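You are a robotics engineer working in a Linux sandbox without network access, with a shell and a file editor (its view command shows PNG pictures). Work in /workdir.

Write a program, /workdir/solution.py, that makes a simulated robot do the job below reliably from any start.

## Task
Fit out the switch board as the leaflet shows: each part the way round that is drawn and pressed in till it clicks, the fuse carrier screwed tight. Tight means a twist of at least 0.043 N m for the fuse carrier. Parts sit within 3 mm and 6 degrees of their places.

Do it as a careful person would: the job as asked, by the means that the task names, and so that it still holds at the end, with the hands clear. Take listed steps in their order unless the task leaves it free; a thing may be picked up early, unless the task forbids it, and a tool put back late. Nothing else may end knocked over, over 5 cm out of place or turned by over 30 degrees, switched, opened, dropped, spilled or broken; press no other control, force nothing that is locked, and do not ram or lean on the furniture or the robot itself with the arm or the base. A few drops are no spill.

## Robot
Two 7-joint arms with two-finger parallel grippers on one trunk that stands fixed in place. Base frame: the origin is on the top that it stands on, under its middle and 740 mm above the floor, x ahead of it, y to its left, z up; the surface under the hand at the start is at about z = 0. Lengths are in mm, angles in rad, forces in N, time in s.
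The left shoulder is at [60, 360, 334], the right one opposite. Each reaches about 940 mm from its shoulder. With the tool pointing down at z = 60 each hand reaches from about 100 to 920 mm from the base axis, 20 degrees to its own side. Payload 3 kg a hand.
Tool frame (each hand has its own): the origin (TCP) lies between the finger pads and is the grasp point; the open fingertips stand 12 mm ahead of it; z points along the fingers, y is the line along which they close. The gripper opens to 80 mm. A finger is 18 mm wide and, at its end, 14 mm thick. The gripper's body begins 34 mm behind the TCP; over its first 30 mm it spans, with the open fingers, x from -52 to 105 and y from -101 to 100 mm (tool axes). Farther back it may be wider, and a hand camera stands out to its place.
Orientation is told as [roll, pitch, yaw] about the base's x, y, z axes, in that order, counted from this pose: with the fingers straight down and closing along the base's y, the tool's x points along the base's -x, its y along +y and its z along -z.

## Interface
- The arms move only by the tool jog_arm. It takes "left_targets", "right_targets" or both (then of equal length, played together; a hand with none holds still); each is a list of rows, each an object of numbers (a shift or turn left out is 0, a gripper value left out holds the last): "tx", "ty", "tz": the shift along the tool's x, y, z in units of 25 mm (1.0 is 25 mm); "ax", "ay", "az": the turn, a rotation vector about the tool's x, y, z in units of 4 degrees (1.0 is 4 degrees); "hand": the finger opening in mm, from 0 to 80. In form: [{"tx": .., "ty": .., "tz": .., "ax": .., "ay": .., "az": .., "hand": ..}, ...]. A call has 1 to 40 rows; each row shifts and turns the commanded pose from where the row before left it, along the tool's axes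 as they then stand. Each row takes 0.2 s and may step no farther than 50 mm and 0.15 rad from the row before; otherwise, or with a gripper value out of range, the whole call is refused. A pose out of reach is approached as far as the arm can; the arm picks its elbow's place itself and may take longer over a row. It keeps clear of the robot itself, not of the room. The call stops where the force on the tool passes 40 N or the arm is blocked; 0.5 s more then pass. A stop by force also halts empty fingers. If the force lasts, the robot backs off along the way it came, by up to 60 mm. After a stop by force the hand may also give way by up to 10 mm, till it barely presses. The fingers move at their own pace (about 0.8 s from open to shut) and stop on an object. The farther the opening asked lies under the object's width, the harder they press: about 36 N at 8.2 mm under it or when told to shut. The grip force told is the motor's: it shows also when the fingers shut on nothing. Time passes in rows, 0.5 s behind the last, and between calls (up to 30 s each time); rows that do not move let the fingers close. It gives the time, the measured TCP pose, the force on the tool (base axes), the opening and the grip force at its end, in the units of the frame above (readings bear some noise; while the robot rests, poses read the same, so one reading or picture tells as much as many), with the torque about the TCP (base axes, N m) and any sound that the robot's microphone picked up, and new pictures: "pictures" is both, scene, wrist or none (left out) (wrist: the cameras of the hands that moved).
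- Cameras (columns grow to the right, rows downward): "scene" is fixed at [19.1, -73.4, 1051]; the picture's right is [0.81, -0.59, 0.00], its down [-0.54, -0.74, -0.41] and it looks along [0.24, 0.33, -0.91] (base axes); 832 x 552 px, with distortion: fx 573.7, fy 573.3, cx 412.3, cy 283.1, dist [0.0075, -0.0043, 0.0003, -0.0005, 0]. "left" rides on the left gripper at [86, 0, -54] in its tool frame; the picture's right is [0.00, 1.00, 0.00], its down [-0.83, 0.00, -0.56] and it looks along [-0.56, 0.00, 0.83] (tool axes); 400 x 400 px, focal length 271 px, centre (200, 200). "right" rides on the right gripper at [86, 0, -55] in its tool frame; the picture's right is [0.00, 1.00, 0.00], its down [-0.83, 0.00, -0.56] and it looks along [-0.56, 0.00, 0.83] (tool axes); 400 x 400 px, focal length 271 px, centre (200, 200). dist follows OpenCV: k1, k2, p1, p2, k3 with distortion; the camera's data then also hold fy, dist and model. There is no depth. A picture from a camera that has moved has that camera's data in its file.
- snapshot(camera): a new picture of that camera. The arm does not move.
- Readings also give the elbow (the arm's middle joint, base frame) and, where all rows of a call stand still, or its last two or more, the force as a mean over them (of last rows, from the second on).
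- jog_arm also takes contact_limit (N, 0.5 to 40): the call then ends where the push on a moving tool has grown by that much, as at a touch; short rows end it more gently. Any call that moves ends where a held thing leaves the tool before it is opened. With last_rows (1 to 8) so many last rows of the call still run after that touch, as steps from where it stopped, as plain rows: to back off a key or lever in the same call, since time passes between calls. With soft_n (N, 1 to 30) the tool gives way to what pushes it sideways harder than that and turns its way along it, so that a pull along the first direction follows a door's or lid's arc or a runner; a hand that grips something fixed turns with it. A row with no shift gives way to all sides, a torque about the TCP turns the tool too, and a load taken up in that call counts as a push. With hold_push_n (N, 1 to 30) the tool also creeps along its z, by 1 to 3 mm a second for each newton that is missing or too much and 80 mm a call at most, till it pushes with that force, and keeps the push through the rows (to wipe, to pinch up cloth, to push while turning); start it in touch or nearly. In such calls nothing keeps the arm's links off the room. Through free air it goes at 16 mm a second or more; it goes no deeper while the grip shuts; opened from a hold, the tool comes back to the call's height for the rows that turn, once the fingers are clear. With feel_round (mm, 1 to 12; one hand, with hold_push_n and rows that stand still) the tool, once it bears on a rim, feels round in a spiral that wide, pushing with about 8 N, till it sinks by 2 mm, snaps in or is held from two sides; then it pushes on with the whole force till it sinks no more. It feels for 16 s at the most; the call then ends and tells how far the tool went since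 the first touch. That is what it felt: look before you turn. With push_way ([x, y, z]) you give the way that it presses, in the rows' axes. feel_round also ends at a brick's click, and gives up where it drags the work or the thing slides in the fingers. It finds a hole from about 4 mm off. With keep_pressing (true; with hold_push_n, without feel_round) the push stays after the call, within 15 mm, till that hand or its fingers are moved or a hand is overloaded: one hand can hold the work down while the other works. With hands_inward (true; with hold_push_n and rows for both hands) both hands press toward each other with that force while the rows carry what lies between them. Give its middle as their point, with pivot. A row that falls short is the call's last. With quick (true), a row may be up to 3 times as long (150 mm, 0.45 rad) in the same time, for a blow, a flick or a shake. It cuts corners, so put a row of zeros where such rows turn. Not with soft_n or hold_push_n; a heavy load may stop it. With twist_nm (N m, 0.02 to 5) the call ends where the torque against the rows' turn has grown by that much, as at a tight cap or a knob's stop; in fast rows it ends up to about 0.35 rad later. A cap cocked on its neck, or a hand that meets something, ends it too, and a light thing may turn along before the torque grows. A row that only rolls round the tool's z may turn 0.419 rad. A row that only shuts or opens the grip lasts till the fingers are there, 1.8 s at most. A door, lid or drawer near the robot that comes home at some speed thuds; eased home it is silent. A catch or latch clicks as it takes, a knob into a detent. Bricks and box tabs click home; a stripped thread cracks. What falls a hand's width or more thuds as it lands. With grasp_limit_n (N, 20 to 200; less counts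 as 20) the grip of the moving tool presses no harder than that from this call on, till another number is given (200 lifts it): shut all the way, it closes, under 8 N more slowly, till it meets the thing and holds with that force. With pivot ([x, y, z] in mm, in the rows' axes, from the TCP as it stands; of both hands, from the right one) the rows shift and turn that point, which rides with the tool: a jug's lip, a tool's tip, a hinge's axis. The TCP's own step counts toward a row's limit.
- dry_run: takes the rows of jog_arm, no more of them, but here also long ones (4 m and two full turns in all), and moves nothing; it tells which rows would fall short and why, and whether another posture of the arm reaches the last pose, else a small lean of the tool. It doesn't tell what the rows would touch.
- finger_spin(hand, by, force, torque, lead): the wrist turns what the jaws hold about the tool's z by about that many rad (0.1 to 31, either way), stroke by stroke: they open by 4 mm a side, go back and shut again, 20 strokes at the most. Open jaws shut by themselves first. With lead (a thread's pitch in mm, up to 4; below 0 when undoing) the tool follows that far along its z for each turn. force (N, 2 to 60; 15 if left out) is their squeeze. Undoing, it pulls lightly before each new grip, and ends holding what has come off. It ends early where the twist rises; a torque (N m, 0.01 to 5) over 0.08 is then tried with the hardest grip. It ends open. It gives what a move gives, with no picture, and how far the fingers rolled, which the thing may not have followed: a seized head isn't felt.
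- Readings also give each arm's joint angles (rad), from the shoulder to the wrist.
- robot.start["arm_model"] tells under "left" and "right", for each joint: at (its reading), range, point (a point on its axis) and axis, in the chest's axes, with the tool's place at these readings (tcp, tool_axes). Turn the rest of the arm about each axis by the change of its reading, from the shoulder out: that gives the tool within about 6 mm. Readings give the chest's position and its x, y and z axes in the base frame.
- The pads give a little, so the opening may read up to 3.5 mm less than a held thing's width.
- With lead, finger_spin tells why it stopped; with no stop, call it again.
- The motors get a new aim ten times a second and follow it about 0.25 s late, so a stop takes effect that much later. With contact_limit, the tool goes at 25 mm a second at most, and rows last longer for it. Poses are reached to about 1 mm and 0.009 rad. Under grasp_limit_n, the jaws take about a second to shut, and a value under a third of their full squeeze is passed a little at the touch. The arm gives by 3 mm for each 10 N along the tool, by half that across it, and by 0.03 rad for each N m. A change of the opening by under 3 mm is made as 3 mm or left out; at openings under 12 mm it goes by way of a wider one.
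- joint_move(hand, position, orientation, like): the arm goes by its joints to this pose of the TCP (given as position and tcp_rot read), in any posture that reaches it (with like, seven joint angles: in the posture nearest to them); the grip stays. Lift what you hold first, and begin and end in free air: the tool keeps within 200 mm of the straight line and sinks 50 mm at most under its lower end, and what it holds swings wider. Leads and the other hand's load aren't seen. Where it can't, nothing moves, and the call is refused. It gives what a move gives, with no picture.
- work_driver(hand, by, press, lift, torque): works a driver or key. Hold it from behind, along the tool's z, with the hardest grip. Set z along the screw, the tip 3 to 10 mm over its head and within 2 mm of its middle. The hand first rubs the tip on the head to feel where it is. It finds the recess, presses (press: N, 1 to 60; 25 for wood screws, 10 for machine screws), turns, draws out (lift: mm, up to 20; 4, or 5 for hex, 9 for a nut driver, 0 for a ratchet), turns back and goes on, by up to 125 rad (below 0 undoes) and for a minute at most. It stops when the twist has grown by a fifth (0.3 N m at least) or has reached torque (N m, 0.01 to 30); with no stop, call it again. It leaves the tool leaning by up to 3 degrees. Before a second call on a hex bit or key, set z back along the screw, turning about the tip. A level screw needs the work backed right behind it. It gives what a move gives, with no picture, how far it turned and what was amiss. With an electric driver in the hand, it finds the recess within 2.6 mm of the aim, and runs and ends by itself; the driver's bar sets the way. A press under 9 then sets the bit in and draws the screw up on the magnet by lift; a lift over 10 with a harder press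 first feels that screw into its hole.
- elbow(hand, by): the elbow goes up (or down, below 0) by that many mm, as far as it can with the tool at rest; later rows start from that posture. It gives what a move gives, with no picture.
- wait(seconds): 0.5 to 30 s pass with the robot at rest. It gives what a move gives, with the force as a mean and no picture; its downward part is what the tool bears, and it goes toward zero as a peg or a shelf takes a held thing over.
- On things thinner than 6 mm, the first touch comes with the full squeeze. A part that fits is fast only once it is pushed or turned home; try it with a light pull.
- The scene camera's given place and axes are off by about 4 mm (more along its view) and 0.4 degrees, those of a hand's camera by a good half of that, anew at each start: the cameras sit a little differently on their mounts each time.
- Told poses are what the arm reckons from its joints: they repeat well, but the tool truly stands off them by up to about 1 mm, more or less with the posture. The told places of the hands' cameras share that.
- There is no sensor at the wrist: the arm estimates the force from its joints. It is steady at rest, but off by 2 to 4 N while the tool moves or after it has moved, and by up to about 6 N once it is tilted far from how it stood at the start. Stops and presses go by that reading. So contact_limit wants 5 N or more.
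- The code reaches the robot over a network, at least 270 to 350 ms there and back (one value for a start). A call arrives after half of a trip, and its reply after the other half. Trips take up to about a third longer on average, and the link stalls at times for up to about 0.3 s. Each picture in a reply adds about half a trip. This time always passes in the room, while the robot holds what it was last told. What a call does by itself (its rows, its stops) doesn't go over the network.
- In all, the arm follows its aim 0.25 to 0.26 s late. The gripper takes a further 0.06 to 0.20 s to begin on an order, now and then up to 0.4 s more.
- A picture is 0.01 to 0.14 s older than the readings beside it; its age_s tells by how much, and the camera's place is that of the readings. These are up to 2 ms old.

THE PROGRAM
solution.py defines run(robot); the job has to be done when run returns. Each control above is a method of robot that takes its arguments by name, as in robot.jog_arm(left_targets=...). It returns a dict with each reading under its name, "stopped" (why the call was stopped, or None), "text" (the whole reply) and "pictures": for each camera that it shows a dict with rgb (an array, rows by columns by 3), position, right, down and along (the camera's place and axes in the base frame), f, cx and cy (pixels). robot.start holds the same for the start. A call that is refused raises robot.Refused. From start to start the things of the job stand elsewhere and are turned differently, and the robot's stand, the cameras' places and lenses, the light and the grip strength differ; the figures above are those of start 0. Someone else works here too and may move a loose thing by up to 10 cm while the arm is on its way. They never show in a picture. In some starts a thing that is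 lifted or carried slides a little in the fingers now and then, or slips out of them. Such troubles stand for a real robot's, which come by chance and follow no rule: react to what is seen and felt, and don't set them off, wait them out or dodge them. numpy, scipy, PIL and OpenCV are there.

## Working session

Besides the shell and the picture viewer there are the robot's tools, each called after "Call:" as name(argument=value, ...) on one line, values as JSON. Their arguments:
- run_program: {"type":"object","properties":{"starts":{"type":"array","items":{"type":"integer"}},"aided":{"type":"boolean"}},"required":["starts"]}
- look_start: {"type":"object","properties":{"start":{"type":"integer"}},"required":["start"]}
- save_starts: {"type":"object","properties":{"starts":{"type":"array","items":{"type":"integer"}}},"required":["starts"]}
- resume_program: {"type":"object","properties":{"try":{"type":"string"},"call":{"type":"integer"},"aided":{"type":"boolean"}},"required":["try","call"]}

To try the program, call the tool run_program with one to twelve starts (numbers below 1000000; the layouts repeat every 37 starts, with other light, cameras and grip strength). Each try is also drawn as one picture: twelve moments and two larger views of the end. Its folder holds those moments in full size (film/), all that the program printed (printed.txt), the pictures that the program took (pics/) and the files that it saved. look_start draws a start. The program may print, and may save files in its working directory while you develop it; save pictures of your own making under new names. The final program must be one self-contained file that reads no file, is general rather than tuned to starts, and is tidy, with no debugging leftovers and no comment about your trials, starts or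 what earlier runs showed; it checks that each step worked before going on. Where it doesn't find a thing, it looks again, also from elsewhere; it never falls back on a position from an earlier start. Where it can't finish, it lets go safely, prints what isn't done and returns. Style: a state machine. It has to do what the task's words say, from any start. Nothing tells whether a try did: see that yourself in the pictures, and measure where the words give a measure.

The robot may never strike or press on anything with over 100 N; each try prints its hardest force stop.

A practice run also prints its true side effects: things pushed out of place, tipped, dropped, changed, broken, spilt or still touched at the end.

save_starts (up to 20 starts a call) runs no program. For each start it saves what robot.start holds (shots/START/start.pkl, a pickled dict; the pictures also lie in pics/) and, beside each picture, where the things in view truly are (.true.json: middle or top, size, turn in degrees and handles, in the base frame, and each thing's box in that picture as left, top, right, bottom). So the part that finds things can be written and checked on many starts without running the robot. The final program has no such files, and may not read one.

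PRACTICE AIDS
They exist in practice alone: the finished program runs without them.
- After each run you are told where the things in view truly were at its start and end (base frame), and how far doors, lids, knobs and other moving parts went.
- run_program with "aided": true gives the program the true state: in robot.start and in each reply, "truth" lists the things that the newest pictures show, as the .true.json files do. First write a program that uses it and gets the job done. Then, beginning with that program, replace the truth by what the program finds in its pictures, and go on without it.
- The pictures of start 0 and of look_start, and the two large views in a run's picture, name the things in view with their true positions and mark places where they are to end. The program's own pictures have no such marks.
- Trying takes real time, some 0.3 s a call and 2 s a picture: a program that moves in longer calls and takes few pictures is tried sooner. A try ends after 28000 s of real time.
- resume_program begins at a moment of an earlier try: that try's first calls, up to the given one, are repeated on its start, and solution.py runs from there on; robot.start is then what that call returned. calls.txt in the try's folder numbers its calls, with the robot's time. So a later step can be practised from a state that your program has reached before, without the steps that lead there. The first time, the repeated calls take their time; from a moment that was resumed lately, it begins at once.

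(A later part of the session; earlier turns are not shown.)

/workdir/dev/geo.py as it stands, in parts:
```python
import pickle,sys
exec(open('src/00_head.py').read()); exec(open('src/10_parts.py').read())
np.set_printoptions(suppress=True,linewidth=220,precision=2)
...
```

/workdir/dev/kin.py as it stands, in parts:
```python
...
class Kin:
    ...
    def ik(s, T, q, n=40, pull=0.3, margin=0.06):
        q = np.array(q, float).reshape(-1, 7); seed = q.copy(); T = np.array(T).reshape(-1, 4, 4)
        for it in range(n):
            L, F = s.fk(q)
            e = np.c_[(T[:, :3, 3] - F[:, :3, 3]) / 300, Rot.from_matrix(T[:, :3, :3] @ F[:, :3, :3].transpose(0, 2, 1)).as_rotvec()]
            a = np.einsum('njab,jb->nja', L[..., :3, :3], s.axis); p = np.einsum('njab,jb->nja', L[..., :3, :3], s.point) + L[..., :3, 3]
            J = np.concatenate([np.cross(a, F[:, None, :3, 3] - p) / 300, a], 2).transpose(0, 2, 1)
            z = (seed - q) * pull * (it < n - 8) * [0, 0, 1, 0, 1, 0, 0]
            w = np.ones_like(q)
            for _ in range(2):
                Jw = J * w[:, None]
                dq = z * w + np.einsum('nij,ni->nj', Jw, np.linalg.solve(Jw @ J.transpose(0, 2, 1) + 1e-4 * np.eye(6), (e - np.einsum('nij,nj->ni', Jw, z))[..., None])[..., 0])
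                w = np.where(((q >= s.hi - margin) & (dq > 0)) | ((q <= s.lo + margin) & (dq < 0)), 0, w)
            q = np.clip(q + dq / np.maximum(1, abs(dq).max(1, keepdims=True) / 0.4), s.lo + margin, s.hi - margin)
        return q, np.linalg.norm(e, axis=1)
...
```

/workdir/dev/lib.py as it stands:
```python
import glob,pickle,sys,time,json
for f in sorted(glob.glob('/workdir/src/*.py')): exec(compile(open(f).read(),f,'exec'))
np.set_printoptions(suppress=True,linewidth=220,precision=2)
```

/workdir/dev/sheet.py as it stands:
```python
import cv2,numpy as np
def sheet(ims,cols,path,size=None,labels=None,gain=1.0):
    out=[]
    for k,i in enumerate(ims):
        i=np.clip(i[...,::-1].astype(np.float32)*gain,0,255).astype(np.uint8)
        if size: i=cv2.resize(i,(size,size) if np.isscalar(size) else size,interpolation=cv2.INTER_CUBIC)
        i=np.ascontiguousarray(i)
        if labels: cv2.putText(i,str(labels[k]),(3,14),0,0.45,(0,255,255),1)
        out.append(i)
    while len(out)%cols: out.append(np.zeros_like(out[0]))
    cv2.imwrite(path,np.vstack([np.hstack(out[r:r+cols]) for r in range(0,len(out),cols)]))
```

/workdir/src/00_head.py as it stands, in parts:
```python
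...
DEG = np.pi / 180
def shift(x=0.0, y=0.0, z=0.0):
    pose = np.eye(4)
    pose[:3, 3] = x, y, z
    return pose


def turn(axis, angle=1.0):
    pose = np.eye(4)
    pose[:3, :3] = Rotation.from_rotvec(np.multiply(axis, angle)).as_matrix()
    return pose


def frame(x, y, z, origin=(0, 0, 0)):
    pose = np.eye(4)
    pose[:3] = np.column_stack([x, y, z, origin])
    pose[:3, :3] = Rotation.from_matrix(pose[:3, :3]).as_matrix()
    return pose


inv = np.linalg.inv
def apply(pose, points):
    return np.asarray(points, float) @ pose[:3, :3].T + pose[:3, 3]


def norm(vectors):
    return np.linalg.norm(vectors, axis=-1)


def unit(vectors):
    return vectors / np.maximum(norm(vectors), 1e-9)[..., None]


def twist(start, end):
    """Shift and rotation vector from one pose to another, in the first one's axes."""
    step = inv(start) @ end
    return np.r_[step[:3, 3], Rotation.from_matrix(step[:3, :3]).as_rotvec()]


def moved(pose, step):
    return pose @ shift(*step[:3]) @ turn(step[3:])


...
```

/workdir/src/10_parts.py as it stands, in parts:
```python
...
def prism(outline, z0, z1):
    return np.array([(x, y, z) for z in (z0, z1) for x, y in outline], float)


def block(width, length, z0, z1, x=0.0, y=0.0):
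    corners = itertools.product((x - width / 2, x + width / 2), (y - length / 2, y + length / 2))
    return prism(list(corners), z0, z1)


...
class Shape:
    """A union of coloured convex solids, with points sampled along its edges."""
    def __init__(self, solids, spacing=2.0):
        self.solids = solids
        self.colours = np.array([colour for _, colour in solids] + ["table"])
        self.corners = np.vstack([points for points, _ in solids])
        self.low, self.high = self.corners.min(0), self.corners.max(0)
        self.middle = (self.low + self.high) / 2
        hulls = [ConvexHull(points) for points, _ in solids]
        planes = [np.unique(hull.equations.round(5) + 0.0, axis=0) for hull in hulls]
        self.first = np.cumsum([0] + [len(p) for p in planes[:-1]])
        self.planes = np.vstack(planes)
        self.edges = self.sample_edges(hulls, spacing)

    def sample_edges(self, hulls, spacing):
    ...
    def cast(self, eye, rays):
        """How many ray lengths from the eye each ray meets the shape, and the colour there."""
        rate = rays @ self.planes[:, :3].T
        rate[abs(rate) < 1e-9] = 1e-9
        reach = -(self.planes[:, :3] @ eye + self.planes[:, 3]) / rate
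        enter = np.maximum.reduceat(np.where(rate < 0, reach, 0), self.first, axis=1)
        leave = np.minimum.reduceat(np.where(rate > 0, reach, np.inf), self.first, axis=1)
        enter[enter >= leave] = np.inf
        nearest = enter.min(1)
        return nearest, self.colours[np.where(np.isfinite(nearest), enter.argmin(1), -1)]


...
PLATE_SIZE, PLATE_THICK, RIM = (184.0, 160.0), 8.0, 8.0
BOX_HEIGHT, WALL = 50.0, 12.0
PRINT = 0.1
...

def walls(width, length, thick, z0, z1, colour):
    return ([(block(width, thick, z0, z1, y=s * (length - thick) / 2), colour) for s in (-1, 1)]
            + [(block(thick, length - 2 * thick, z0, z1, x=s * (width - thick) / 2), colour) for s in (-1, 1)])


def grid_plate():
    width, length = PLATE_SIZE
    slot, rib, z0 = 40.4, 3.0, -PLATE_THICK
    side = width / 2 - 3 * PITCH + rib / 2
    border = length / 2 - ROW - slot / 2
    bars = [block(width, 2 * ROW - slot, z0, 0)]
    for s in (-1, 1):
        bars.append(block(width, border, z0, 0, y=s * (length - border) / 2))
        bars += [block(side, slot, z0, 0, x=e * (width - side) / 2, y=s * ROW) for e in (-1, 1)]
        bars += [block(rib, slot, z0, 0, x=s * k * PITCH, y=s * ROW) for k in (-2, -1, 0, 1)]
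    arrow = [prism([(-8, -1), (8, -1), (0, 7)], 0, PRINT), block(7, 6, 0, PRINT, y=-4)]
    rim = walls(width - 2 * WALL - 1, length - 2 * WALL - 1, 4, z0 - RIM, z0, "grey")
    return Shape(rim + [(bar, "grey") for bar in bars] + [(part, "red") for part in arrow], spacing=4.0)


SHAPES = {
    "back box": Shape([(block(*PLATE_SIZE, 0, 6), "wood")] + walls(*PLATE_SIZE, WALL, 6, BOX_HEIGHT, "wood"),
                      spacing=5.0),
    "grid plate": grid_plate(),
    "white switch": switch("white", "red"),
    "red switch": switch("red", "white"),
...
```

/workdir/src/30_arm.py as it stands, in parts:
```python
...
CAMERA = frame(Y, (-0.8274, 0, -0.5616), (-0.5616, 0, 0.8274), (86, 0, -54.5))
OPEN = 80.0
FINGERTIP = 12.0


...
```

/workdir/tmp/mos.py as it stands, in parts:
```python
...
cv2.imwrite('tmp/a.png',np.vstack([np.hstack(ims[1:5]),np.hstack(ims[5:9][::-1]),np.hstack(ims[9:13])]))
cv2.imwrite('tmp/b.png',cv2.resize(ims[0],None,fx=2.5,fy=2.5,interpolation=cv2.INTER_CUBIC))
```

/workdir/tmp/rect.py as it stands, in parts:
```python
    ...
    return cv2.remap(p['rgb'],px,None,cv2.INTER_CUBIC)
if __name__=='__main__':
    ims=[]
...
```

View /workdir/tmp/a.png

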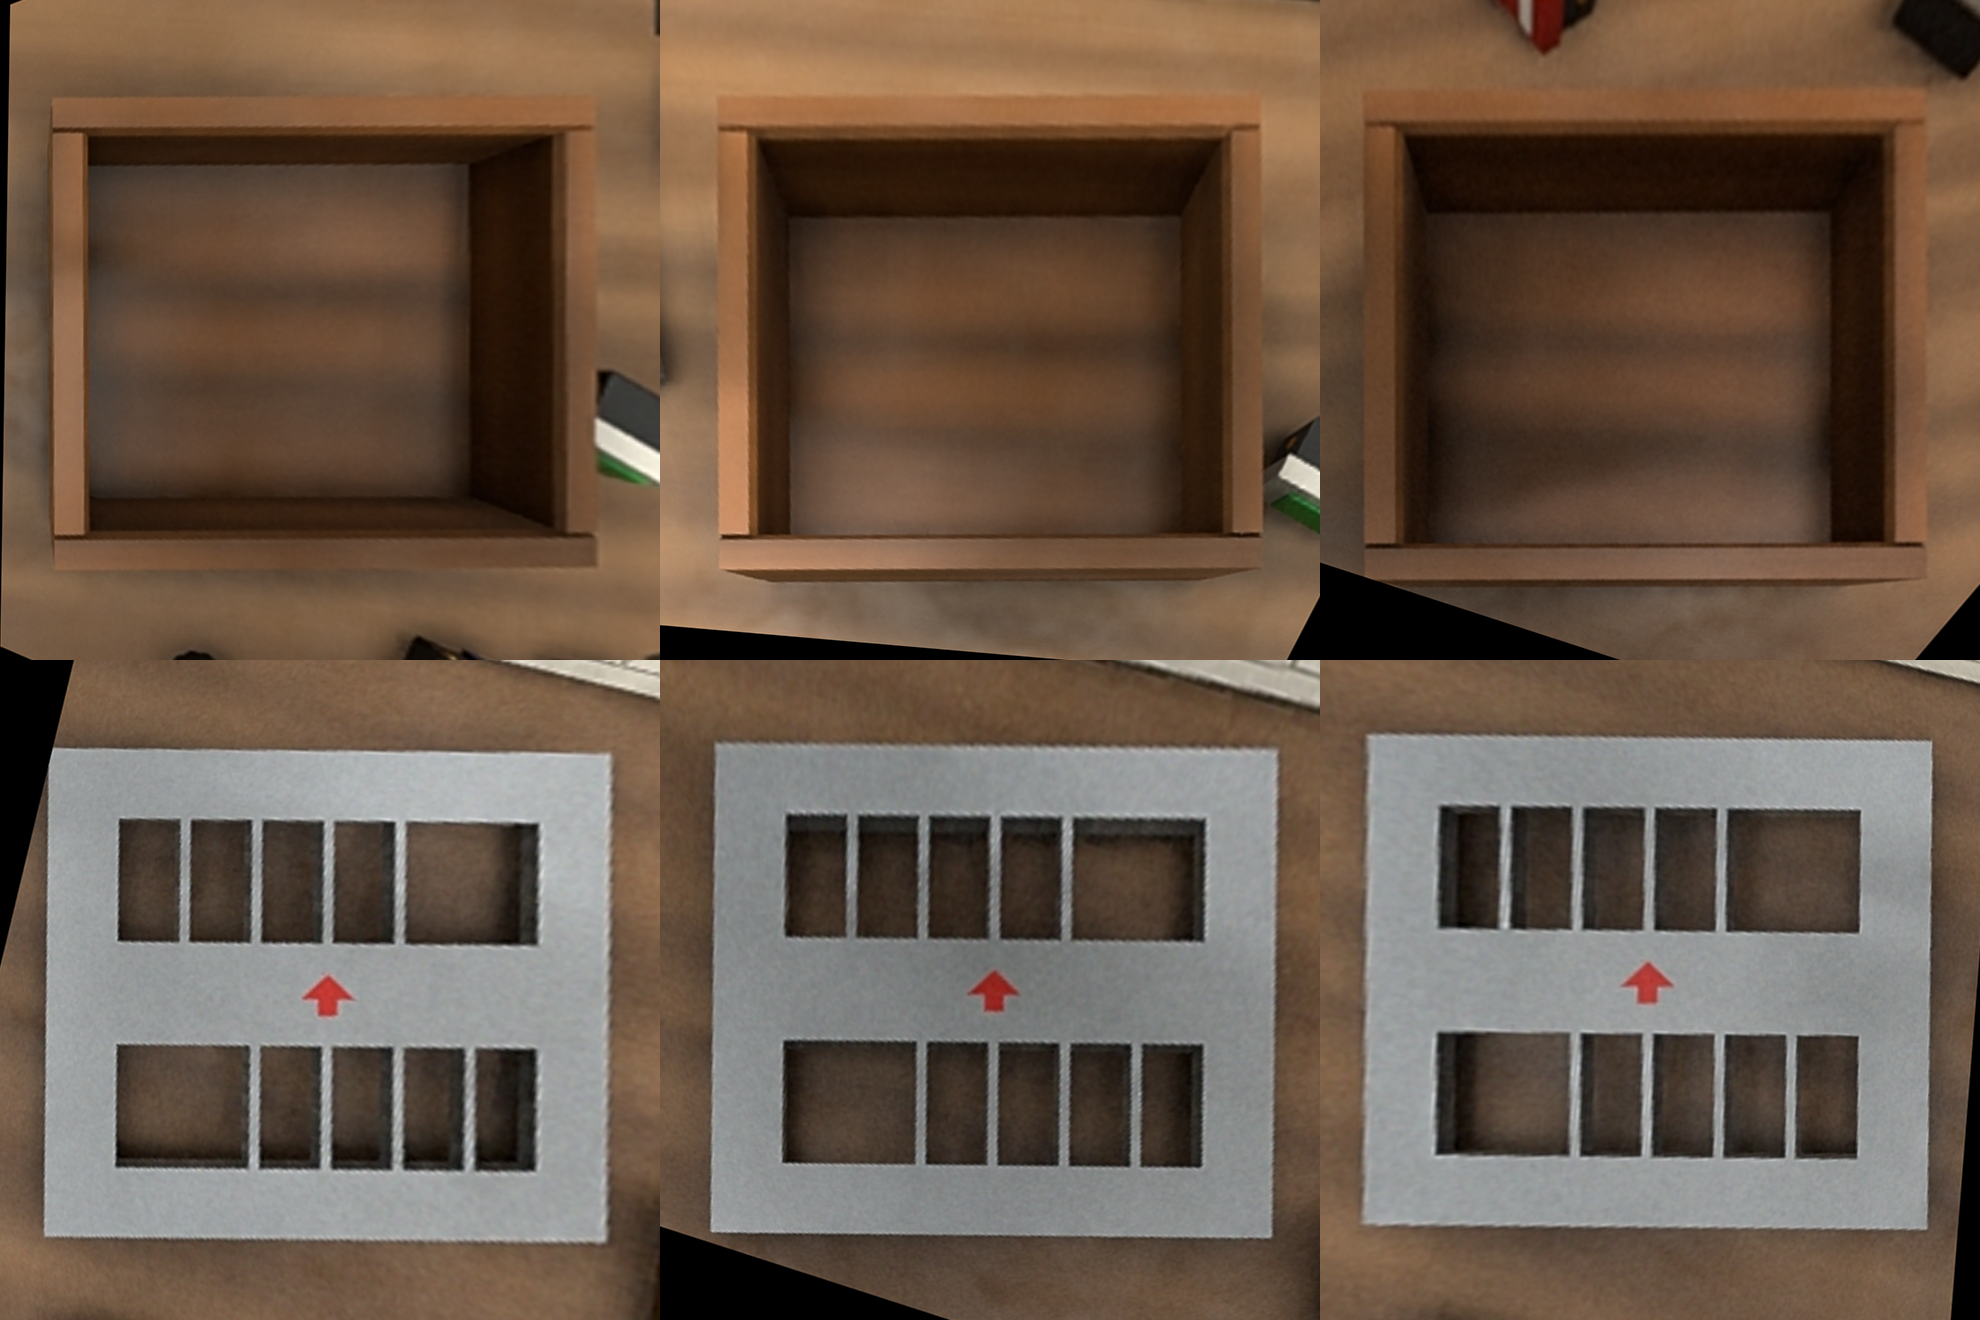

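```bash
cd /workdir && python3 - <<'E'
import re
s=open('src/10_parts.py').read()
s=s.replace('''        self.planes = np.vstack(planes)
''','''        self.planes = np.vstack(planes)
        self.owner = np.repeat(np.arange(len(solids)), [len(p) for p in planes])
''')
s=s.replace('''        """How many ray lengths from the eye each ray meets the shape, and the colour there."""''','''        """How many ray lengths from the eye each ray meets the shape, and the colour and normal there."""''')
s=s.replace('''        enter = np.maximum.reduceat(np.where(rate < 0, reach, 0), self.first, axis=1)
''','''        entries = np.where(rate < 0, reach, 0)
        enter = np.maximum.reduceat(entries, self.first, axis=1)
''')
s=s.replace('''        nearest = enter.min(1)
        return nearest, self.colours[np.where(np.isfinite(nearest), enter.argmin(1), -1)]
''','''        nearest, solid = enter.min(1), enter.argmin(1)
        face = np.where(self.owner == solid[:, None], entries, -1).argmax(1)
        return nearest, self.colours[np.where(np.isfinite(nearest), solid, -1)], self.planes[face, :3]
''')
s=s.replace('''    arrow = [prism([(-8, -1), (8, -1), (0, 7)], 0, PRINT), block(7, 6, 0, PRINT, y=-4)]''','''    arrow = [prism([(-9, -2), (9, -2), (0, 7)], 0, PRINT), block(6.4, 5, 0, PRINT, y=-4.5)]''')
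s=s.replace('''def grid_plate():''','''def back_box():
    lower, upper = walls(*PLATE_SIZE, WALL, 6, BOX_HEIGHT - 3), walls(*PLATE_SIZE, WALL - 2, 6, BOX_HEIGHT)
    solids = [block(*PLATE_SIZE, 0, 6)] + [np.vstack(pair) for pair in zip(lower, upper)]
    return Shape([(solid, "wood") for solid in solids], spacing=5.0)


def grid_plate():''')
s=s.replace('''def walls(width, length, thick, z0, z1, colour):
    return ([(block(width, thick, z0, z1, y=s * (length - thick) / 2), colour) for s in (-1, 1)]
            + [(block(thick, length - 2 * thick, z0, z1, x=s * (width - thick) / 2), colour) for s in (-1, 1)])''','''def walls(width, length, thick, z0, z1):
    return ([block(width, thick, z0, z1, y=s * (length - thick) / 2) for s in (-1, 1)]
            + [block(thick, length - 2 * thick, z0, z1, x=s * (width - thick) / 2) for s in (-1, 1)])''')
s=s.replace('''4, z0 - RIM, z0, "grey")
    return Shape(rim + [(bar, "grey") for bar in bars]''','''4, z0 - RIM, z0)
    return Shape([(bar, "grey") for bar in rim + bars]''')
s=s.replace('''Shape([(block(*PLATE_SIZE, 0, 6), "wood")] + walls(*PLATE_SIZE, WALL, 6, BOX_HEIGHT, "wood"),
                      spacing=5.0),''','back_box(),')
open('src/10_parts.py','w').write(s)
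E
cat > dev/data.py <<'E'
import pickle,sys; sys.path.insert(0,'dev')
from sheet import *
exec(open('dev/lib.py').read())
NM={'socket module':'socket','regulator knob':'knob','wooden back box':'back box'}
def true_pose(t):
    n=NM.get(t['name'],t['name']); sh=SHAPES[n]
    return n,shift(*t['centre'])@turn(Z,t['yaw']*DEG)@turn(Y,-t['tilt']*DEG)@shift(*-sh.middle)
def truths(r): return [true_pose(t) for t in r['truth'] if NM.get(t['name'],t['name']) in SHAPES]
E
cat > tmp/col.py <<'E'
exec(open('dev/data.py').read())
import collections
import matplotlib; matplotlib.use('Agg'); import matplotlib.pyplot as plt
E
python3 tmp/col.py; cat > tmp/col.py <<'E'
exec(open('dev/data.py').read())
import collections
np.set_printoptions(precision=2,suppress=True,linewidth=200)
S=collections.defaultdict(list)
def feat(rgb):
    l=np.log(rgb+6.); return np.stack([np.log(rgb.mean(-1)+6.),l[...,0]-l[...,1],l[...,2]-l[...,1]],-1)
for k in (0,2,5,11,15):
    L=pickle.load(open(f'runs/009_start{k}/log.pkl','rb'))
    for hand in ('left','right'):
        R=[r for r in L if r['hand']==hand]; tab=[]
        for r in R:
            f=feat(cv2.GaussianBlur(r['pic']['rgb'].astype(np.float32),(0,0),0.7)); r['f']=f
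            m=(f[...,1]>0.12)&(f[...,2]<-0.1); m[270:]=0
            if r['tag']=='survey': tab.append(f[m])
        print(k,hand,np.median(np.vstack(tab),0),[round(float(np.median(t[:,0])),2) for t in tab])
        t0=np.median(np.vstack(tab),0); S['table'].append(np.vstack(tab)[::50]-t0)
        for r in R:
            p=r['pic']; C=frame(p['right'],p['down'],p['along'],p['position'])
            for n,T in truths(r):
                if n=='fuse carrier': pass
                sh=SHAPES[n]; c=apply(inv(C)@T,sh.corners)
                if c[:,2].min()<50: continue
                px=c[:,:2]/c[:,2:]*271+199.5; lo=np.maximum(px.min(0),0).astype(int); hi=np.minimum(px.max(0),(399,275)).astype(int)
                if (hi-lo).min()<8 or c[:,2].mean()>420: continue
                u,v=np.meshgrid(np.arange(lo[0],hi[0]),np.arange(lo[1],hi[1])); M=inv(T)@C
                rays=np.c_[(u.ravel()-199.5)/271,(v.ravel()-199.5)/271,np.ones(u.size)]@M[:3,:3].T
                d,col,nr=sh.cast(M[:3,3],rays); nz=nr@T[2,:3]
                for cl in set(col)-{'table'}:
                    for up in (0,1):
                        m=cv2.erode(((col==cl)&((nz>0.6)==up)).reshape(u.shape).astype(np.uint8),np.ones((3,3)),borderValue=0)>0
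                        if m.sum()>3: S[cl+('_top' if up else '_side')].append(np.median(r['f'][v[m],u[m]]-t0,0)[None])
for k in sorted(S):
    a=np.vstack(S[k]); print('%-12s'%k,len(a),*[np.percentile(a[:,i],(3,15,50,85,97)) for i in range(3)])
E
python3 tmp/col.py
```

```text
0 left [ 4.33  0.24 -0.25] [4.28, 4.35, 4.49, 4.32, 4.33, 4.32]
0 right [ 4.36  0.27 -0.3 ] [4.34, 4.32, 4.31, 4.49]
2 left [ 4.53  0.34 -0.33] [4.32, 4.52, 4.57, 4.68, 4.58, 4.54]
2 right [ 4.49  0.31 -0.36] [4.57, 4.45, 4.36, 4.56]
5 left [ 4.37  0.24 -0.27] [4.34, 4.37, 4.37, 4.46, 4.41, 4.36]
5 right [ 4.4   0.23 -0.27] [4.38, 4.37, 4.39, 4.45]
11 left [ 4.36  0.24 -0.28] [4.36, 4.37, 4.43, 4.12, 4.37, 4.36]
11 right [ 4.24  0.3  -0.31] [4.29, 4.18, 4.14, 4.34]
15 left [ 4.44  0.24 -0.26] [4.46, 4.4, 4.5, 4.43, 4.42, 4.47]
15 right [ 4.46  0.24 -0.29] [4.53, 4.47, 4.42, 4.46]
blue_side    31 [-1.07 -0.95 -0.75 -0.31  0.03] [-0.56 -0.52 -0.38 -0.16 -0.02] [0.1  0.46 0.7  0.77 0.79]
blue_top     28 [-0.26 -0.12  0.09  0.23  0.35] [-0.72 -0.7  -0.53 -0.4  -0.11] [0.35 0.65 0.72 0.82 0.83]
dark_side    281 [-1.77 -1.55 -1.3  -0.79 -0.18] [-0.2  -0.14 -0.06  0.01  0.13] [-0.12 -0.02  0.06  0.13  0.2 ]
dark_top     267 [-1.03 -0.71 -0.38 -0.12  0.82] [-0.24 -0.24 -0.23 -0.2   0.04] [-0.15  0.19  0.23  0.24  0.26]
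green_side   8 [-1.18 -0.95 -0.81 -0.48 -0.28] [-0.82 -0.77 -0.68 -0.52 -0.1 ] [-0.65 -0.64 -0.54 -0.42 -0.17]
green_top    3 [-0.86 -0.83 -0.76 -0.68 -0.65] [-0.92 -0.82 -0.52 -0.51 -0.51] [-0.62 -0.5  -0.15 -0.14 -0.13]
grey_side    54 [-0.92 -0.76 -0.54  0.1   0.54] [-0.25 -0.24 -0.19 -0.09 -0.  ] [0.03 0.09 0.19 0.24 0.25]
grey_top     53 [0.05 0.34 0.49 0.62 0.68] [-0.27 -0.26 -0.25 -0.22 -0.22] [0.2  0.21 0.25 0.27 0.27]
orange_side  16 [-0.86 -0.85 -0.25 -0.07 -0.03] [0.21 0.4  0.45 0.51 0.55] [-0.9  -0.85 -0.72 -0.59 -0.23]
orange_top   15 [-0.18 -0.08  0.24  0.38  0.45] [0.28 0.33 0.39 0.41 0.42] [-0.73 -0.66 -0.55 -0.35 -0.31]
red_side     58 [-1.01 -0.81 -0.64 -0.23  0.22] [-0.17  0.16  0.79  1.05  1.15] [-0.18 -0.14 -0.03  0.1   0.19]
red_top      57 [-0.25 -0.06  0.05  0.21  0.32] [0.25 0.5  0.8  0.97 1.05] [0.06 0.11 0.17 0.21 0.23]
steel_side   26 [-0.29 -0.05  0.33  0.5   0.75] [-0.23 -0.22 -0.19 -0.15 -0.06] [0.07 0.12 0.16 0.2  0.21]
steel_top    21 [-0.39 -0.08  0.46  0.81  0.9 ] [-0.24 -0.23 -0.2  -0.14 -0.03] [0.02 0.11 0.18 0.22 0.23]
table        80836 [-0.97 -0.29  0.    0.17  0.35] [-0.2  -0.04  0.    0.04  0.18] [-0.26 -0.07 -0.    0.07  0.16]
tan_side     27 [-0.93 -0.75 -0.65 -0.51 -0.31] [0.03 0.07 0.09 0.12 0.12] [-0.49 -0.37 -0.29 -0.24 -0.13]
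tan_top      27 [0.08 0.24 0.37 0.46 0.55] [-0.04 -0.03 -0.01  0.01  0.03] [-0.2  -0.17 -0.15 -0.09 -0.08]
white_side   180 [-0.56 -0.26 -0.02  0.38  0.85] [-0.22 -0.2  -0.15 -0.11 -0.02] [0.05 0.09 0.13 0.18 0.21]
white_top    169 [0.22 0.48 0.83 0.95 1.03] [-0.25 -0.23 -0.22 -0.21 -0.19] [0.16 0.18 0.2  0.21 0.22]
wood_side    56 [-1.41 -1.2  -1.03 -0.95 -0.73] [0.16 0.2  0.23 0.28 0.32] [-0.43 -0.38 -0.3  -0.25 -0.2 ]
wood_top     42 [-0.26 -0.2  -0.08  0.09  0.14] [0.   0.02 0.06 0.1  0.12] [-0.12 -0.06  0.    0.06  0.08]
yellow_side  2 [-0.7  -0.69 -0.68 -0.68 -0.67] [-0.01 -0.01 -0.01 -0.01 -0.01] [-0.6  -0.6  -0.58 -0.57 -0.56]
yellow_top   6 [-0.32 -0.11  0.31  0.45  0.45] [-0.19 -0.12 -0.07 -0.06 -0.05] [-0.72 -0.67 -0.62 -0.33  0.09]Traceback (most recent call last):
  File "/workdir/tmp/col.py", line 3, in <module>
    import matplotlib; matplotlib.use('Agg'); import matplotlib.pyplot as plt
    ^^^^^^^^^^^^^^^^^
ModuleNotFoundError: No module named 'matplotlib'
```

```bash
cd /workdir && cat > tmp/f.py <<'E'
exec(open('dev/data.py').read())
ims=[]
for k,hand in ((0,'left'),(5,'left'),(11,'right'),(15,'right')):
    L=[r for r in pickle.load(open(f'runs/009_start{k}/log.pkl','rb')) if r['hand']==hand]
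    m=np.median([r['pic']['rgb'] for r in L],0); print(L[0]['opening'],len(L))
    m=255*(m/255)**0.6
    ims+=[m[260:380,0:120],m[260:380,280:400]]
sheet(ims,4,'tmp/a.png',size=480)
E
python3 tmp/f.py
```

```text
80.0 15
80.1 17
80.1 13
79.9 10
```

View /workdir/tmp/a.png

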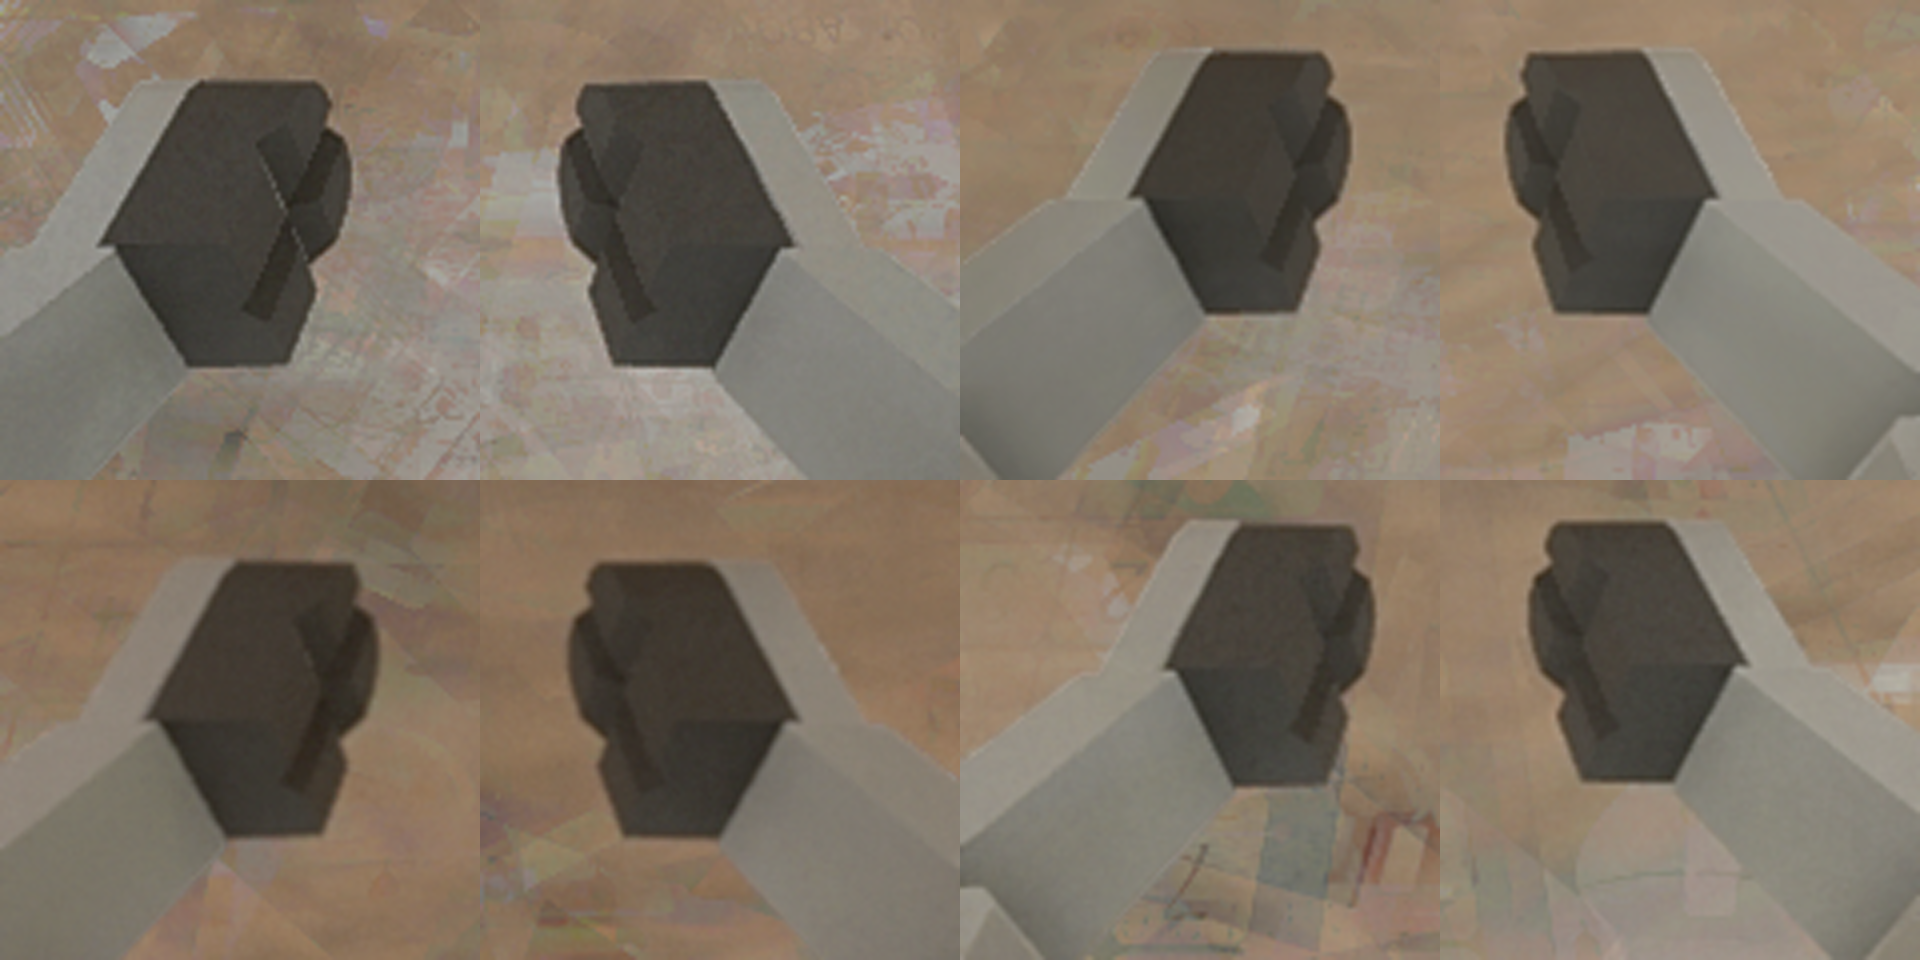

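```bash
cd /workdir
cat > src/20_vision.py <<'E'
# ----------------------------------------------------------------------------
# Pictures
# ----------------------------------------------------------------------------

# Each paint, lit and shaded, as logarithms relative to the bench: brightness, red to green, blue to green.
PAINTS = {
    "table": ((0.15, 0.0, 0.0), (-0.45, 0.0, 0.0)),
    "wood": ((-0.08, 0.06, 0.0), (-1.05, 0.23, -0.3)),
    "tan": ((0.4, -0.01, -0.17), (-0.65, 0.09, -0.3)),
    "dark": ((-0.3, -0.23, 0.23), (-1.45, -0.08, 0.06)),
    "grey": ((0.5, -0.25, 0.25), (-0.6, -0.2, 0.18)),
    "steel": ((0.6, -0.2, 0.18), (-0.1, -0.19, 0.15)),
    "white": ((0.9, -0.22, 0.2), (-0.1, -0.15, 0.12)),
    "paper": ((0.9, -0.19, 0.13), (0.35, -0.17, 0.1)),
    "red": ((0.1, 0.8, 0.17), (-0.75, 0.95, -0.05)),
    "blue": ((0.15, -0.6, 0.75), (-0.85, -0.45, 0.68)),
    "green": ((-0.2, -0.85, -0.35), (-0.95, -0.72, -0.55)),
    "orange": ((0.3, 0.39, -0.55), (-0.6, 0.47, -0.8)),
    "yellow": ((0.4, -0.07, -0.65), (-0.7, 0.0, -0.58)),
}


def tints(rgb):
    logs = np.log(rgb + 6.0)
    return np.stack([np.log(rgb.mean(-1) + 6.0), logs[..., 0] - logs[..., 1], logs[..., 2] - logs[..., 1]], -1)


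def likeness(tint, paint):
    """How well tints match a paint in any light, from 0 to 1."""
    lit, shaded = np.array(PAINTS[paint], np.float32)
    vivid = norm((lit + shaded)[1:] / 2 - (-0.2, 0.18))
    spread = np.float32([0.17, *[0.055 + 0.15 * max(vivid - 0.3, 0)] * 2])
    offset, span = (tint - shaded) / spread, (lit - shaded) / spread
    offset -= np.clip(offset @ span / (span @ span), 0, 1)[..., None] * span
    return (1 + (offset ** 2).sum(-1) / 6) ** -2.5


def sample(image, pixels):
    """An image's values at an array of (column, row) places; 0 outside."""
    return cv2.remap(image, np.float32(pixels), None, cv2.INTER_LINEAR)


def fill_hull(image, pixels, value):
    cv2.fillConvexPoly(image, cv2.convexHull(np.int32(np.clip(pixels, -2000, 2000) * 16)), value, shift=4)


class View:
    """One picture of a hand's camera."""

    def __init__(self, hand, picture):
        self.hand, self.tool, self.opening = hand, hand.pose, hand.opening
        self.told = frame(picture["right"], picture["down"], picture["along"], picture["position"])
        self.focal, self.centre = picture["f"], np.array([picture["cx"], picture["cy"]]) - 0.5
        self.image = cv2.GaussianBlur(np.float32(picture["rgb"]), (0, 0), 0.7)
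        self.clear = np.ones(self.image.shape[:2], np.float32)

    @property
    def camera(self):
        return self.told @ self.hand.mount

    @property
    def eye(self):
        return self.camera[:3, 3]

    def project(self, points):
        local = apply(inv(self.camera), points)
        return local[..., :2] / np.maximum(local[..., 2:], 1.0) * self.focal + self.centre

    def cover(self, *solids):
        """Marks what lies behind convex solids as hidden."""
        mask = np.ones_like(self.clear)
        for points in solids:
            fill_hull(mask, self.project(points), 0)
        self.clear = self.clear * cv2.erode(mask, np.ones((5, 5)))
        return self

    def cover_fingers(self):
        return self.cover(*[apply(self.tool, points) for points in finger_solids(self.opening)])

    def shows(self, points):
        return sample(self.clear, self.project(points)[None])[0] > 0.99

    def tints_at(self, points):
        """Tints relative to the bench at a grid of points, and which of them are in sight."""
        pixels = self.project(points)
        return tints(sample(self.image, pixels)) - self.hand.bench, sample(self.clear, pixels) > 0.99

    def shade(self, paints, upward):
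        """The colours that faces of these paints should have, by how far they face upward."""
        lit, shaded = np.array([PAINTS[paint] for paint in paints]).reshape(-1, 2, 3).transpose(1, 0, 2)
        tint = shaded + (lit - shaded) * np.clip(upward, 0, 1)[:, None] + self.hand.bench
        ratios = np.exp(tint[:, [1, 1, 2]] * (1, 0, 1))
        return ratios / ratios.mean(1, keepdims=True) * np.exp(tint[:, :1])


def bench_tint(views):
    """The tint of the wooden bench as one camera sees it."""
    tint = np.vstack([tints(view.image[::4, ::4])[view.clear[::4, ::4] > 0] for view in views])
    return np.median(tint[(tint[:, 1] > 0.12) & (tint[:, 2] < -0.1)], 0)


def find_edges(shape, pose, view, reach, backdrop):
    """For each edge point in sight: where it is, how far off it shows (px), how clearly, and px per mm of shift."""
    eye = apply(inv(pose), view.eye)
    point, tangent, n1, n2 = shape.edges.transpose(1, 0, 2)
    rays = point - eye
    across = unit(np.cross(rays, tangent))
    chosen = view.shows(apply(pose, point)) & (abs((unit(rays) * tangent).sum(1)) < 0.95)
    chosen[chosen] = shape.cast(eye, rays[chosen])[0] > 1 - 0.15 / norm(rays[chosen])
    point, across, rays = point[chosen], across[chosen], rays[chosen]
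    if not len(point):
        return np.zeros((0, 3)), np.zeros(0), np.zeros(0), np.zeros((0, 3))
    colours, outline = [], False
    for side in (-0.3, 0.3):
        depth, paints, normals = shape.cast(eye, rays + side * across)
        missed = np.isinf(depth)
        colours.append(view.shade(np.where(missed, backdrop or "table", paints),
                                  np.where(missed, 0.75, normals @ pose[2, :3])))
        outline = outline | missed
    step = colours[1] - colours[0]
    unsure = (outline & (backdrop is None)) | (norm(step) < 15)
    useful = outline | ~unsure
    places = apply(pose, point)
    pixels = view.project(places)
    rates = np.stack([view.project(places + 0.01 * axis) - pixels for axis in (X, Y, Z)], 1) / 0.01
    along = unit(np.einsum("ni,nij->nj", tangent[chosen] @ pose[:3, :3].T, rates))
    normal = along[:, ::-1] * (-1, 1)
    normal *= np.sign(np.einsum("ni,nij,nj->n", across @ pose[:3, :3].T, rates, normal))[:, None]
    offsets = np.arange(-reach - 1, reach + 1.01, 0.5)
    line = pixels[:, None] + normal[:, None] * offsets[:, None]
    profile = sum(sample(view.image, line + k * along[:, None]) for k in (-1, 0, 1)) / 3
    slope = profile[:, 2:] - profile[:, :-2]
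    slope = np.where(unsure[:, None], norm(slope), (slope * unit(step)[:, None]).sum(-1))
    before, middle, after, offsets = slope[:, :-2], slope[:, 1:-1], slope[:, 2:], offsets[2:-2]
    peaks = np.where((middle >= before) & (middle > after), np.maximum(middle, 0), 0)
    best = np.arange(len(peaks)), (peaks * np.exp(-(offsets / reach) ** 2)).argmax(1)
    fine = 0.25 * (before - after)[best] / np.minimum((before - 2 * middle + after)[best], -1e-6)
    useful &= sample(view.clear, line).min(1) > 0.99
    found = (places, offsets[best[1]] + np.clip(fine, -0.25, 0.25), np.minimum(peaks[best] / 12, 1) ** 2,
             np.einsum("nij,nj->ni", rates, normal))
    return tuple(values[useful] for values in found)


def fit(shape, guess, views, slack, axes=np.eye(4), reaches=(6, 4, 3, 2, 2, 1.5, 1.5), backdrop="table"):
    """The pose near a guess whose edges match the pictures, and the share of edges that do.

    slack tells how far the guess may be off along and about the given axes.
    """
    pivot = axes.copy()
    pivot[:3, 3] = apply(guess, shape.middle)
    stiffness, change, pose, support = 1 / np.square(slack), np.zeros(6), guess, 0.0
    for reach in reaches:
        found = [find_edges(shape, pose, view, reach, backdrop) for view in views]
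        places, offsets, clearness, rates = (np.concatenate(column) for column in zip(*found))
        if len(places) < 8:
            return guess, 0.0
        rates = rates @ pivot[:3, :3]
        jacobian = np.c_[rates, np.cross(apply(inv(pivot), places) - change[:3], rates)]
        step = np.zeros(6)
        for scale in (reach / 2, reach / 3, reach / 4):
            weighted = jacobian.T * clearness / (1 + ((offsets - jacobian @ step) / scale) ** 2)
            step = np.linalg.solve(weighted @ jacobian + np.diag(stiffness), weighted @ offsets - stiffness * change)
        change += step
        pose = moved(pivot, change) @ inv(pivot) @ guess
        support = np.mean((abs(offsets - jacobian @ step) < 0.8) & (clearness > 0.1))
    return pose, support


def rate_guesses(guesses, views, cell, offsets=np.zeros((1, 3)), radius=40.0):
    """How well painted (shape, pose) guesses, shifted by each offset, match the pictures.

    Gives the matching area in mm^2 (less what contradicts), and the area of each guess.
    """
    middle = np.mean([apply(pose, shape.middle) for shape, pose in guesses], 0)
    paints = ["table", *sorted({paint for shape, _ in guesses for _, paint in shape.solids})]
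    half = int(radius / cell)
    wide = half + int(norm(offsets).max() / cell) + 1
    scores, areas = np.zeros((len(guesses), len(offsets))), np.zeros(len(guesses))
    for view in views:
        ahead = unit(middle - view.eye)
        right = unit(np.cross(view.camera[:3, 1], ahead))
        sight, distance = frame(right, np.cross(ahead, right), ahead, view.eye), norm(middle - view.eye)
        steps = np.arange(-wide, wide + 1) * cell
        tint, seen = view.tints_at(apply(sight, np.stack(np.broadcast_arrays(steps, steps[:, None], distance), -1)))
        likes = np.array([likeness(tint, paint) for paint in paints])
        likes /= np.maximum(likes.max(0), 0.25)
        gains = likes - likes[0] - (1 - np.maximum(likes, likes[0])) / 2
        gains[0] = 0.6 * (likes[0] - 1)
        windows = np.lib.stride_tricks.sliding_window_view(np.float32(gains * seen), (2 * half + 1,) * 2, (1, 2))
        column, row = np.round(offsets @ sight[:3, :2] / cell).astype(int).T + wide - half
        labels = np.zeros((len(guesses), 2 * half + 1, 2 * half + 1), np.uint8)
        for label, (shape, pose) in zip(labels, guesses):
            placing = inv(sight) @ pose
            height = inv(placing)[2, 3]
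            for points, paint in sorted(shape.solids, key=lambda solid: -abs(solid[0][:, 2].mean() - height)):
                local = apply(placing, points)
                fill_hull(label, local[:, :2] / local[:, 2:] * distance / cell + half, paints.index(paint) + 1)
            label[(cv2.dilate(label, np.ones((2 * round(3 / cell) + 1,) * 2)) > 0) & (label == 0)] = 1
        for k, window in enumerate(windows):
            scores += np.float32(labels == k + 1).reshape(len(labels), -1) @ window[row, column].reshape(len(row), -1).T
        areas += (labels > 1).sum((1, 2))
    return scores * cell ** 2 / len(views), areas * cell ** 2 / len(views)


E
python3 - <<'E'
s=open('/workdir/src/10_parts.py').read()
s=s.rstrip('\n')+'''


OPEN, FINGERTIP = 80.0, 12.0


def finger_solids(opening):
    """The pads, tips and flaring shanks of both fingers, in the tool frame."""
    tip = block(19, 15, -11, FINGERTIP, y=opening / 2 + 7)
    shank = np.vstack([block(19, 6, -11, -10, y=opening / 2 + 12), block(23, 26, -34, -25, y=opening / 2 + 14)])
    return [points * (1, side, 1) for points in (tip, shank) for side in (-1, 1)]


def finger_pads():
    """The dark pads of the open fingers, without the edges of their grooved faces."""
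    pads = Shape([(block(18, 10.5, -10, 11, y=side * (OPEN + 10.5) / 2), "dark") for side in (-1, 1)], spacing=0.7)
    pads.edges = pads.edges[abs(pads.edges[:, 0, 1]) > OPEN / 2 + 3]
    return pads


PADS = finger_pads()


'''
open('/workdir/src/10_parts.py','w').write(s)
s=open('/workdir/src/30_arm.py').read().replace("OPEN = 80.0\nFINGERTIP = 12.0\n","")
open('/workdir/src/30_arm.py','w').write(s)
E
cat >> dev/data.py <<'E'
np.set_printoptions(precision=2,suppress=True,linewidth=220)
class H:
    def __init__(s,name): s.name=name; s.mount=np.eye(4); s.bench=np.array([4.4,.25,-.28])
def load(path):
    L=pickle.load(open(path,'rb')); hs={n:H(n) for n in ('left','right')}
    for r in L:
        h=hs[r['hand']]; h.pose,h.opening=r['pose'],r['opening']; r['v']=View(h,r['pic'])
    for h in hs.values():
        vs=[r['v'] for r in L if r['hand']==h.name and r['tag']=='survey']
        if vs: h.bench=bench_tint(vs)
    return L,hs
def overlay(sh,T,v,size=320,reach=2,backdrop='table',pad=10):
    P,d,w,_=find_edges(sh,T,v,reach,backdrop); px=v.project(P); a=v.project(apply(T,sh.corners))
    m=(a.min(0)+a.max(0))/2; s=size/(np.ptp(a,axis=0).max()+pad); A=np.array([[s,0,size/2-m[0]*s],[0,s,size/2-m[1]*s]])
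    im=cv2.warpAffine(np.uint8(255*(np.clip(v.image,0,255)/255)**.7),A,(size,size),flags=cv2.INTER_CUBIC)
    for q,dd,ww in zip(px@A[:,:2].T+A[:,2],d,w): cv2.circle(im,tuple(int(round(a)) for a in q),1,(0,255,255) if abs(dd)<.8 and ww>.1 else (255,0,255),-1)
    return im
E
cat > dev/geo3.py <<'E'
# bundle: mounts + poses + plane offsets
exec(open('dev/data.py').read())
def bundle(items,shapes,ks=(8,6,4,3,2,2,1.5,1.5,1.5),free=3):
    hands=list({id(v.hand):v.hand for I in items for v in I['v']}.values()); off={n:np.zeros(len(s.planes)) for n,s in shapes.items()}
    for it,k in enumerate(ks):
        N=6*len(hands); ib=N; N+=6*len(items); base={}
        for n in shapes: base[n]=N; N+=len(off[n])
        Hh=np.zeros((N,N)); B=np.zeros(N); tot=[]
        for m,I in enumerate(items):
            sh=shapes[I['n']]; p0,t,n1,n2=sh.edges.transpose(1,0,2)
            pl=[(abs(p0@sh.planes[:,:3].T+sh.planes[:,3])+norm(nn[:,None]-sh.planes[:,:3])).argmin(1) for nn in (n1,n2)]
            Mi=inv(np.stack([n1,n2,t],1))
            for v in I['v']:
                T=v.tool@I['T'] if I.get('tool') else I['T']
                P,d,w,g=find_edges(sh,T,v,k,I.get('bd','table'))
                if not len(P): continue
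                p=apply(inv(T),P); i=((p[:,None]-p0)**2).sum(-1).argmin(1); go=g@T[:3,:3]; C=v.camera; gc=g@C[:3,:3]; c=apply(inv(C),P)
                J=np.zeros((len(i),N)); h=6*hands.index(v.hand)
                J[:,h:h+6]=-np.c_[gc,np.cross(c,gc)]; J[:,ib+6*m:ib+6*m+6]=np.c_[go,np.cross(p,go)]
                b=base[I['n']]
                for e in (0,1): J[np.arange(len(i)),b+pl[e][i]]+=(go*Mi[i,:,e]).sum(1)
                res=d-J[:,b:b+len(off[I['n']])]@off[I['n']]
                w=w/(1+(res/(0.3*k))**2)*I.get('w',1); Hh+=J.T@(J*w[:,None])*4; B+=J.T@(w*d)*4; tot+=list(abs(res[w>0.2]))
        pr=np.r_[np.tile([1/3**2]*3+[1/0.005**2]*3,len(hands)),np.concatenate([1/np.square(I['slack']) for I in items]),np.full(N-ib-6*len(items),1. if it>=free else 1e7)]
        for j,h in enumerate(hands): B[6*j:6*j+6]-=pr[6*j:6*j+6]*twist(np.eye(4),h.mount)
        x=np.linalg.solve(Hh+np.diag(pr),B)
        for j,h in enumerate(hands): h.mount=moved(h.mount,x[6*j:6*j+6])
        for m,I in enumerate(items): I['T']=moved(I['T'],x[ib+6*m:ib+6*m+6])
        for n in shapes: off[n]=x[base[n]:base[n]+len(off[n])]
    for h in hands: print('mount',twist(np.eye(4),h.mount)*[1,1,1,57,57,57])
    print('med',np.median(tot))
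    return off,{n:np.diag(Hh)[base[n]:base[n]+len(off[n])] for n in shapes}
def report(sh,o,info,lim=60):
    ends=list(sh.first[1:])+[len(sh.planes)]
    for a,b,col in zip(sh.first,ends,sh.colours):
        print('  ',col,' '.join('%s%.2f(%+.2f)'%(''.join(('-' if v<0 else '+')+c for v,c in zip(p[:3],'xyz') if abs(v)>.05)+':',d-p[3],d) for p,d,ww in zip(sh.planes[a:b],o[a:b],info[a:b]) if ww>lim))
FL=[10,10,1e-3,1e-5,1e-5,.1]
if __name__=='__main__':
    items=[]; Ls=[]
    for k in (0,2,5,11,15):
        L,hs=load(f'runs/009_start{k}/log.pkl'); Ls.append(L)
        for name in ('grid plate','wooden back box'):
            R=[r for r in L if r['tag']==name and r['hand']=='left']
            if len(R)<2: continue
            n,T=[true_pose(t) for t in R[-1]['truth'] if t['name']==name][0]
            vs=[r['v'] for r in L if r['hand']=='left' and any(t['name']==name and norm(np.array(t['centre'])-apply(T,SHAPES[n].middle))<1 for t in r['truth'])]
            for v in vs: v.cover_fingers()
            vs=[v for v in vs if v.shows(T[None,:3,3])[0]]
            items.append(dict(n=n,T=T,v=vs,slack=FL,T0=T)); print(k,n,len(vs))
    shapes={n:SHAPES[n] for n in ('grid plate','back box')}
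    off,info=bundle(items,shapes)
    for n in shapes: report(shapes[n],off[n],info[n],300)
    for I in items: print(I['n'],twist(I['T0'],I['T'])*[1,1,1,57,57,57])
    sheet([overlay(SHAPES[I['n']],I['T'],I['v'][-1],480) for I in items[:4]],4,'tmp/a.png')
    ims=[]
    for L in Ls:
        R=[r for r in L if r['hand']=='left']; h=R[0]['v'].hand; h.pose,h.opening=R[0]['pose'],80; v=View(h,R[0]['pic']); v.image=np.median([r['v'].image for r in R],0)
        ims.append(overlay(PADS,v.tool,v,1600,backdrop='white')[600:1000])
    sheet(ims[:3],1,'tmp/b.png')
    pickle.dump([L[-1]['v'].hand.mount if 0 else [r for r in L if r['hand']=='left'][0]['v'].hand.mount for L in Ls],open('tmp/mounts.pkl','wb'))
E
time python3 dev/geo3.py
```

```text
0 grid plate 10
0 back box 5
2 grid plate 7
2 back box 6
5 grid plate 7
5 back box 8
11 grid plate 7
11 back box 6
15 grid plate 7
mount [ 1.79 -0.38  4.26  0.15  0.08 -0.15]
mount [-0.32 -0.74 -1.15 -0.15  0.11 -0.06]
mount [ 1.17  0.19 -2.71 -0.04 -0.12 -0.  ]
mount [-1.07  1.07  4.85  0.12  0.01  0.07]
mount [-2.74  1.39 -3.96 -0.04  0.15  0.01]
med 0.14278965133884125
   grey 
   grey 
   grey 
   grey 
   grey -x:92.20(+0.20) -y:17.06(+0.26) -z:8.14(+0.14) +z:-0.61(-0.61) +y:16.88(+0.08) +x:92.26(+0.26)
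   grey -y:80.35(+0.35) +y:-57.19(+0.01)
   grey +x:-68.73(-0.03)
   grey -x:-68.81(-0.11)
   grey -x:-45.30(-0.00) +x:48.79(+0.49)
   grey -x:-21.79(+0.11) +x:25.28(+0.38)
   grey -x:1.73(+0.23) +x:1.79(+0.29)
   grey -x:25.20(+0.30) +x:-21.73(+0.17)
   grey -y:-56.97(+0.23) +y:80.16(+0.16)
   grey 
   grey 
   grey -x:48.74(+0.44) +x:-45.22(+0.08)
   grey 
   grey 
   grey 
   red -x+y:4.85(-0.10) -y:1.72(-0.28) +x+y:5.01(+0.07)
   red 
   wood -x:92.16(+0.16) -y:80.12(+0.12) +y:80.13(+0.13) +x:92.12(+0.12)
   wood +z:49.36(-0.64) +y+z:-30.81(-0.30) +y:-68.06(-0.06)
   wood -y:-68.04(-0.04) -y+z:-30.81(-0.30)
   wood +x+z:-40.79(-0.30) +x:-80.02(-0.02)
   wood -x:-80.04(-0.04) -x+z:-40.82(-0.32)
grid plate [-0.67  0.42  0.    0.    0.   -0.42]
back box [-0.46  0.37 -0.    0.    0.    0.42]
grid plate [-0.71 -0.15 -0.    0.   -0.   -0.19]
back box [-0.27  0.    0.    0.   -0.   -0.39]
grid plate [-1.1  -0.15 -0.   -0.    0.   -0.28]
back box [-0.74 -0.37  0.    0.   -0.    0.13]
grid plate [-0.34  0.07  0.   -0.   -0.   -0.17]
back box [-0.14 -0.18 -0.    0.    0.    0.05]
grid plate [ 0.5  -0.43 -0.   -0.   -0.    0.19]
real	0m13.125s
user	0m24.492s
sys	0m0.499s
```

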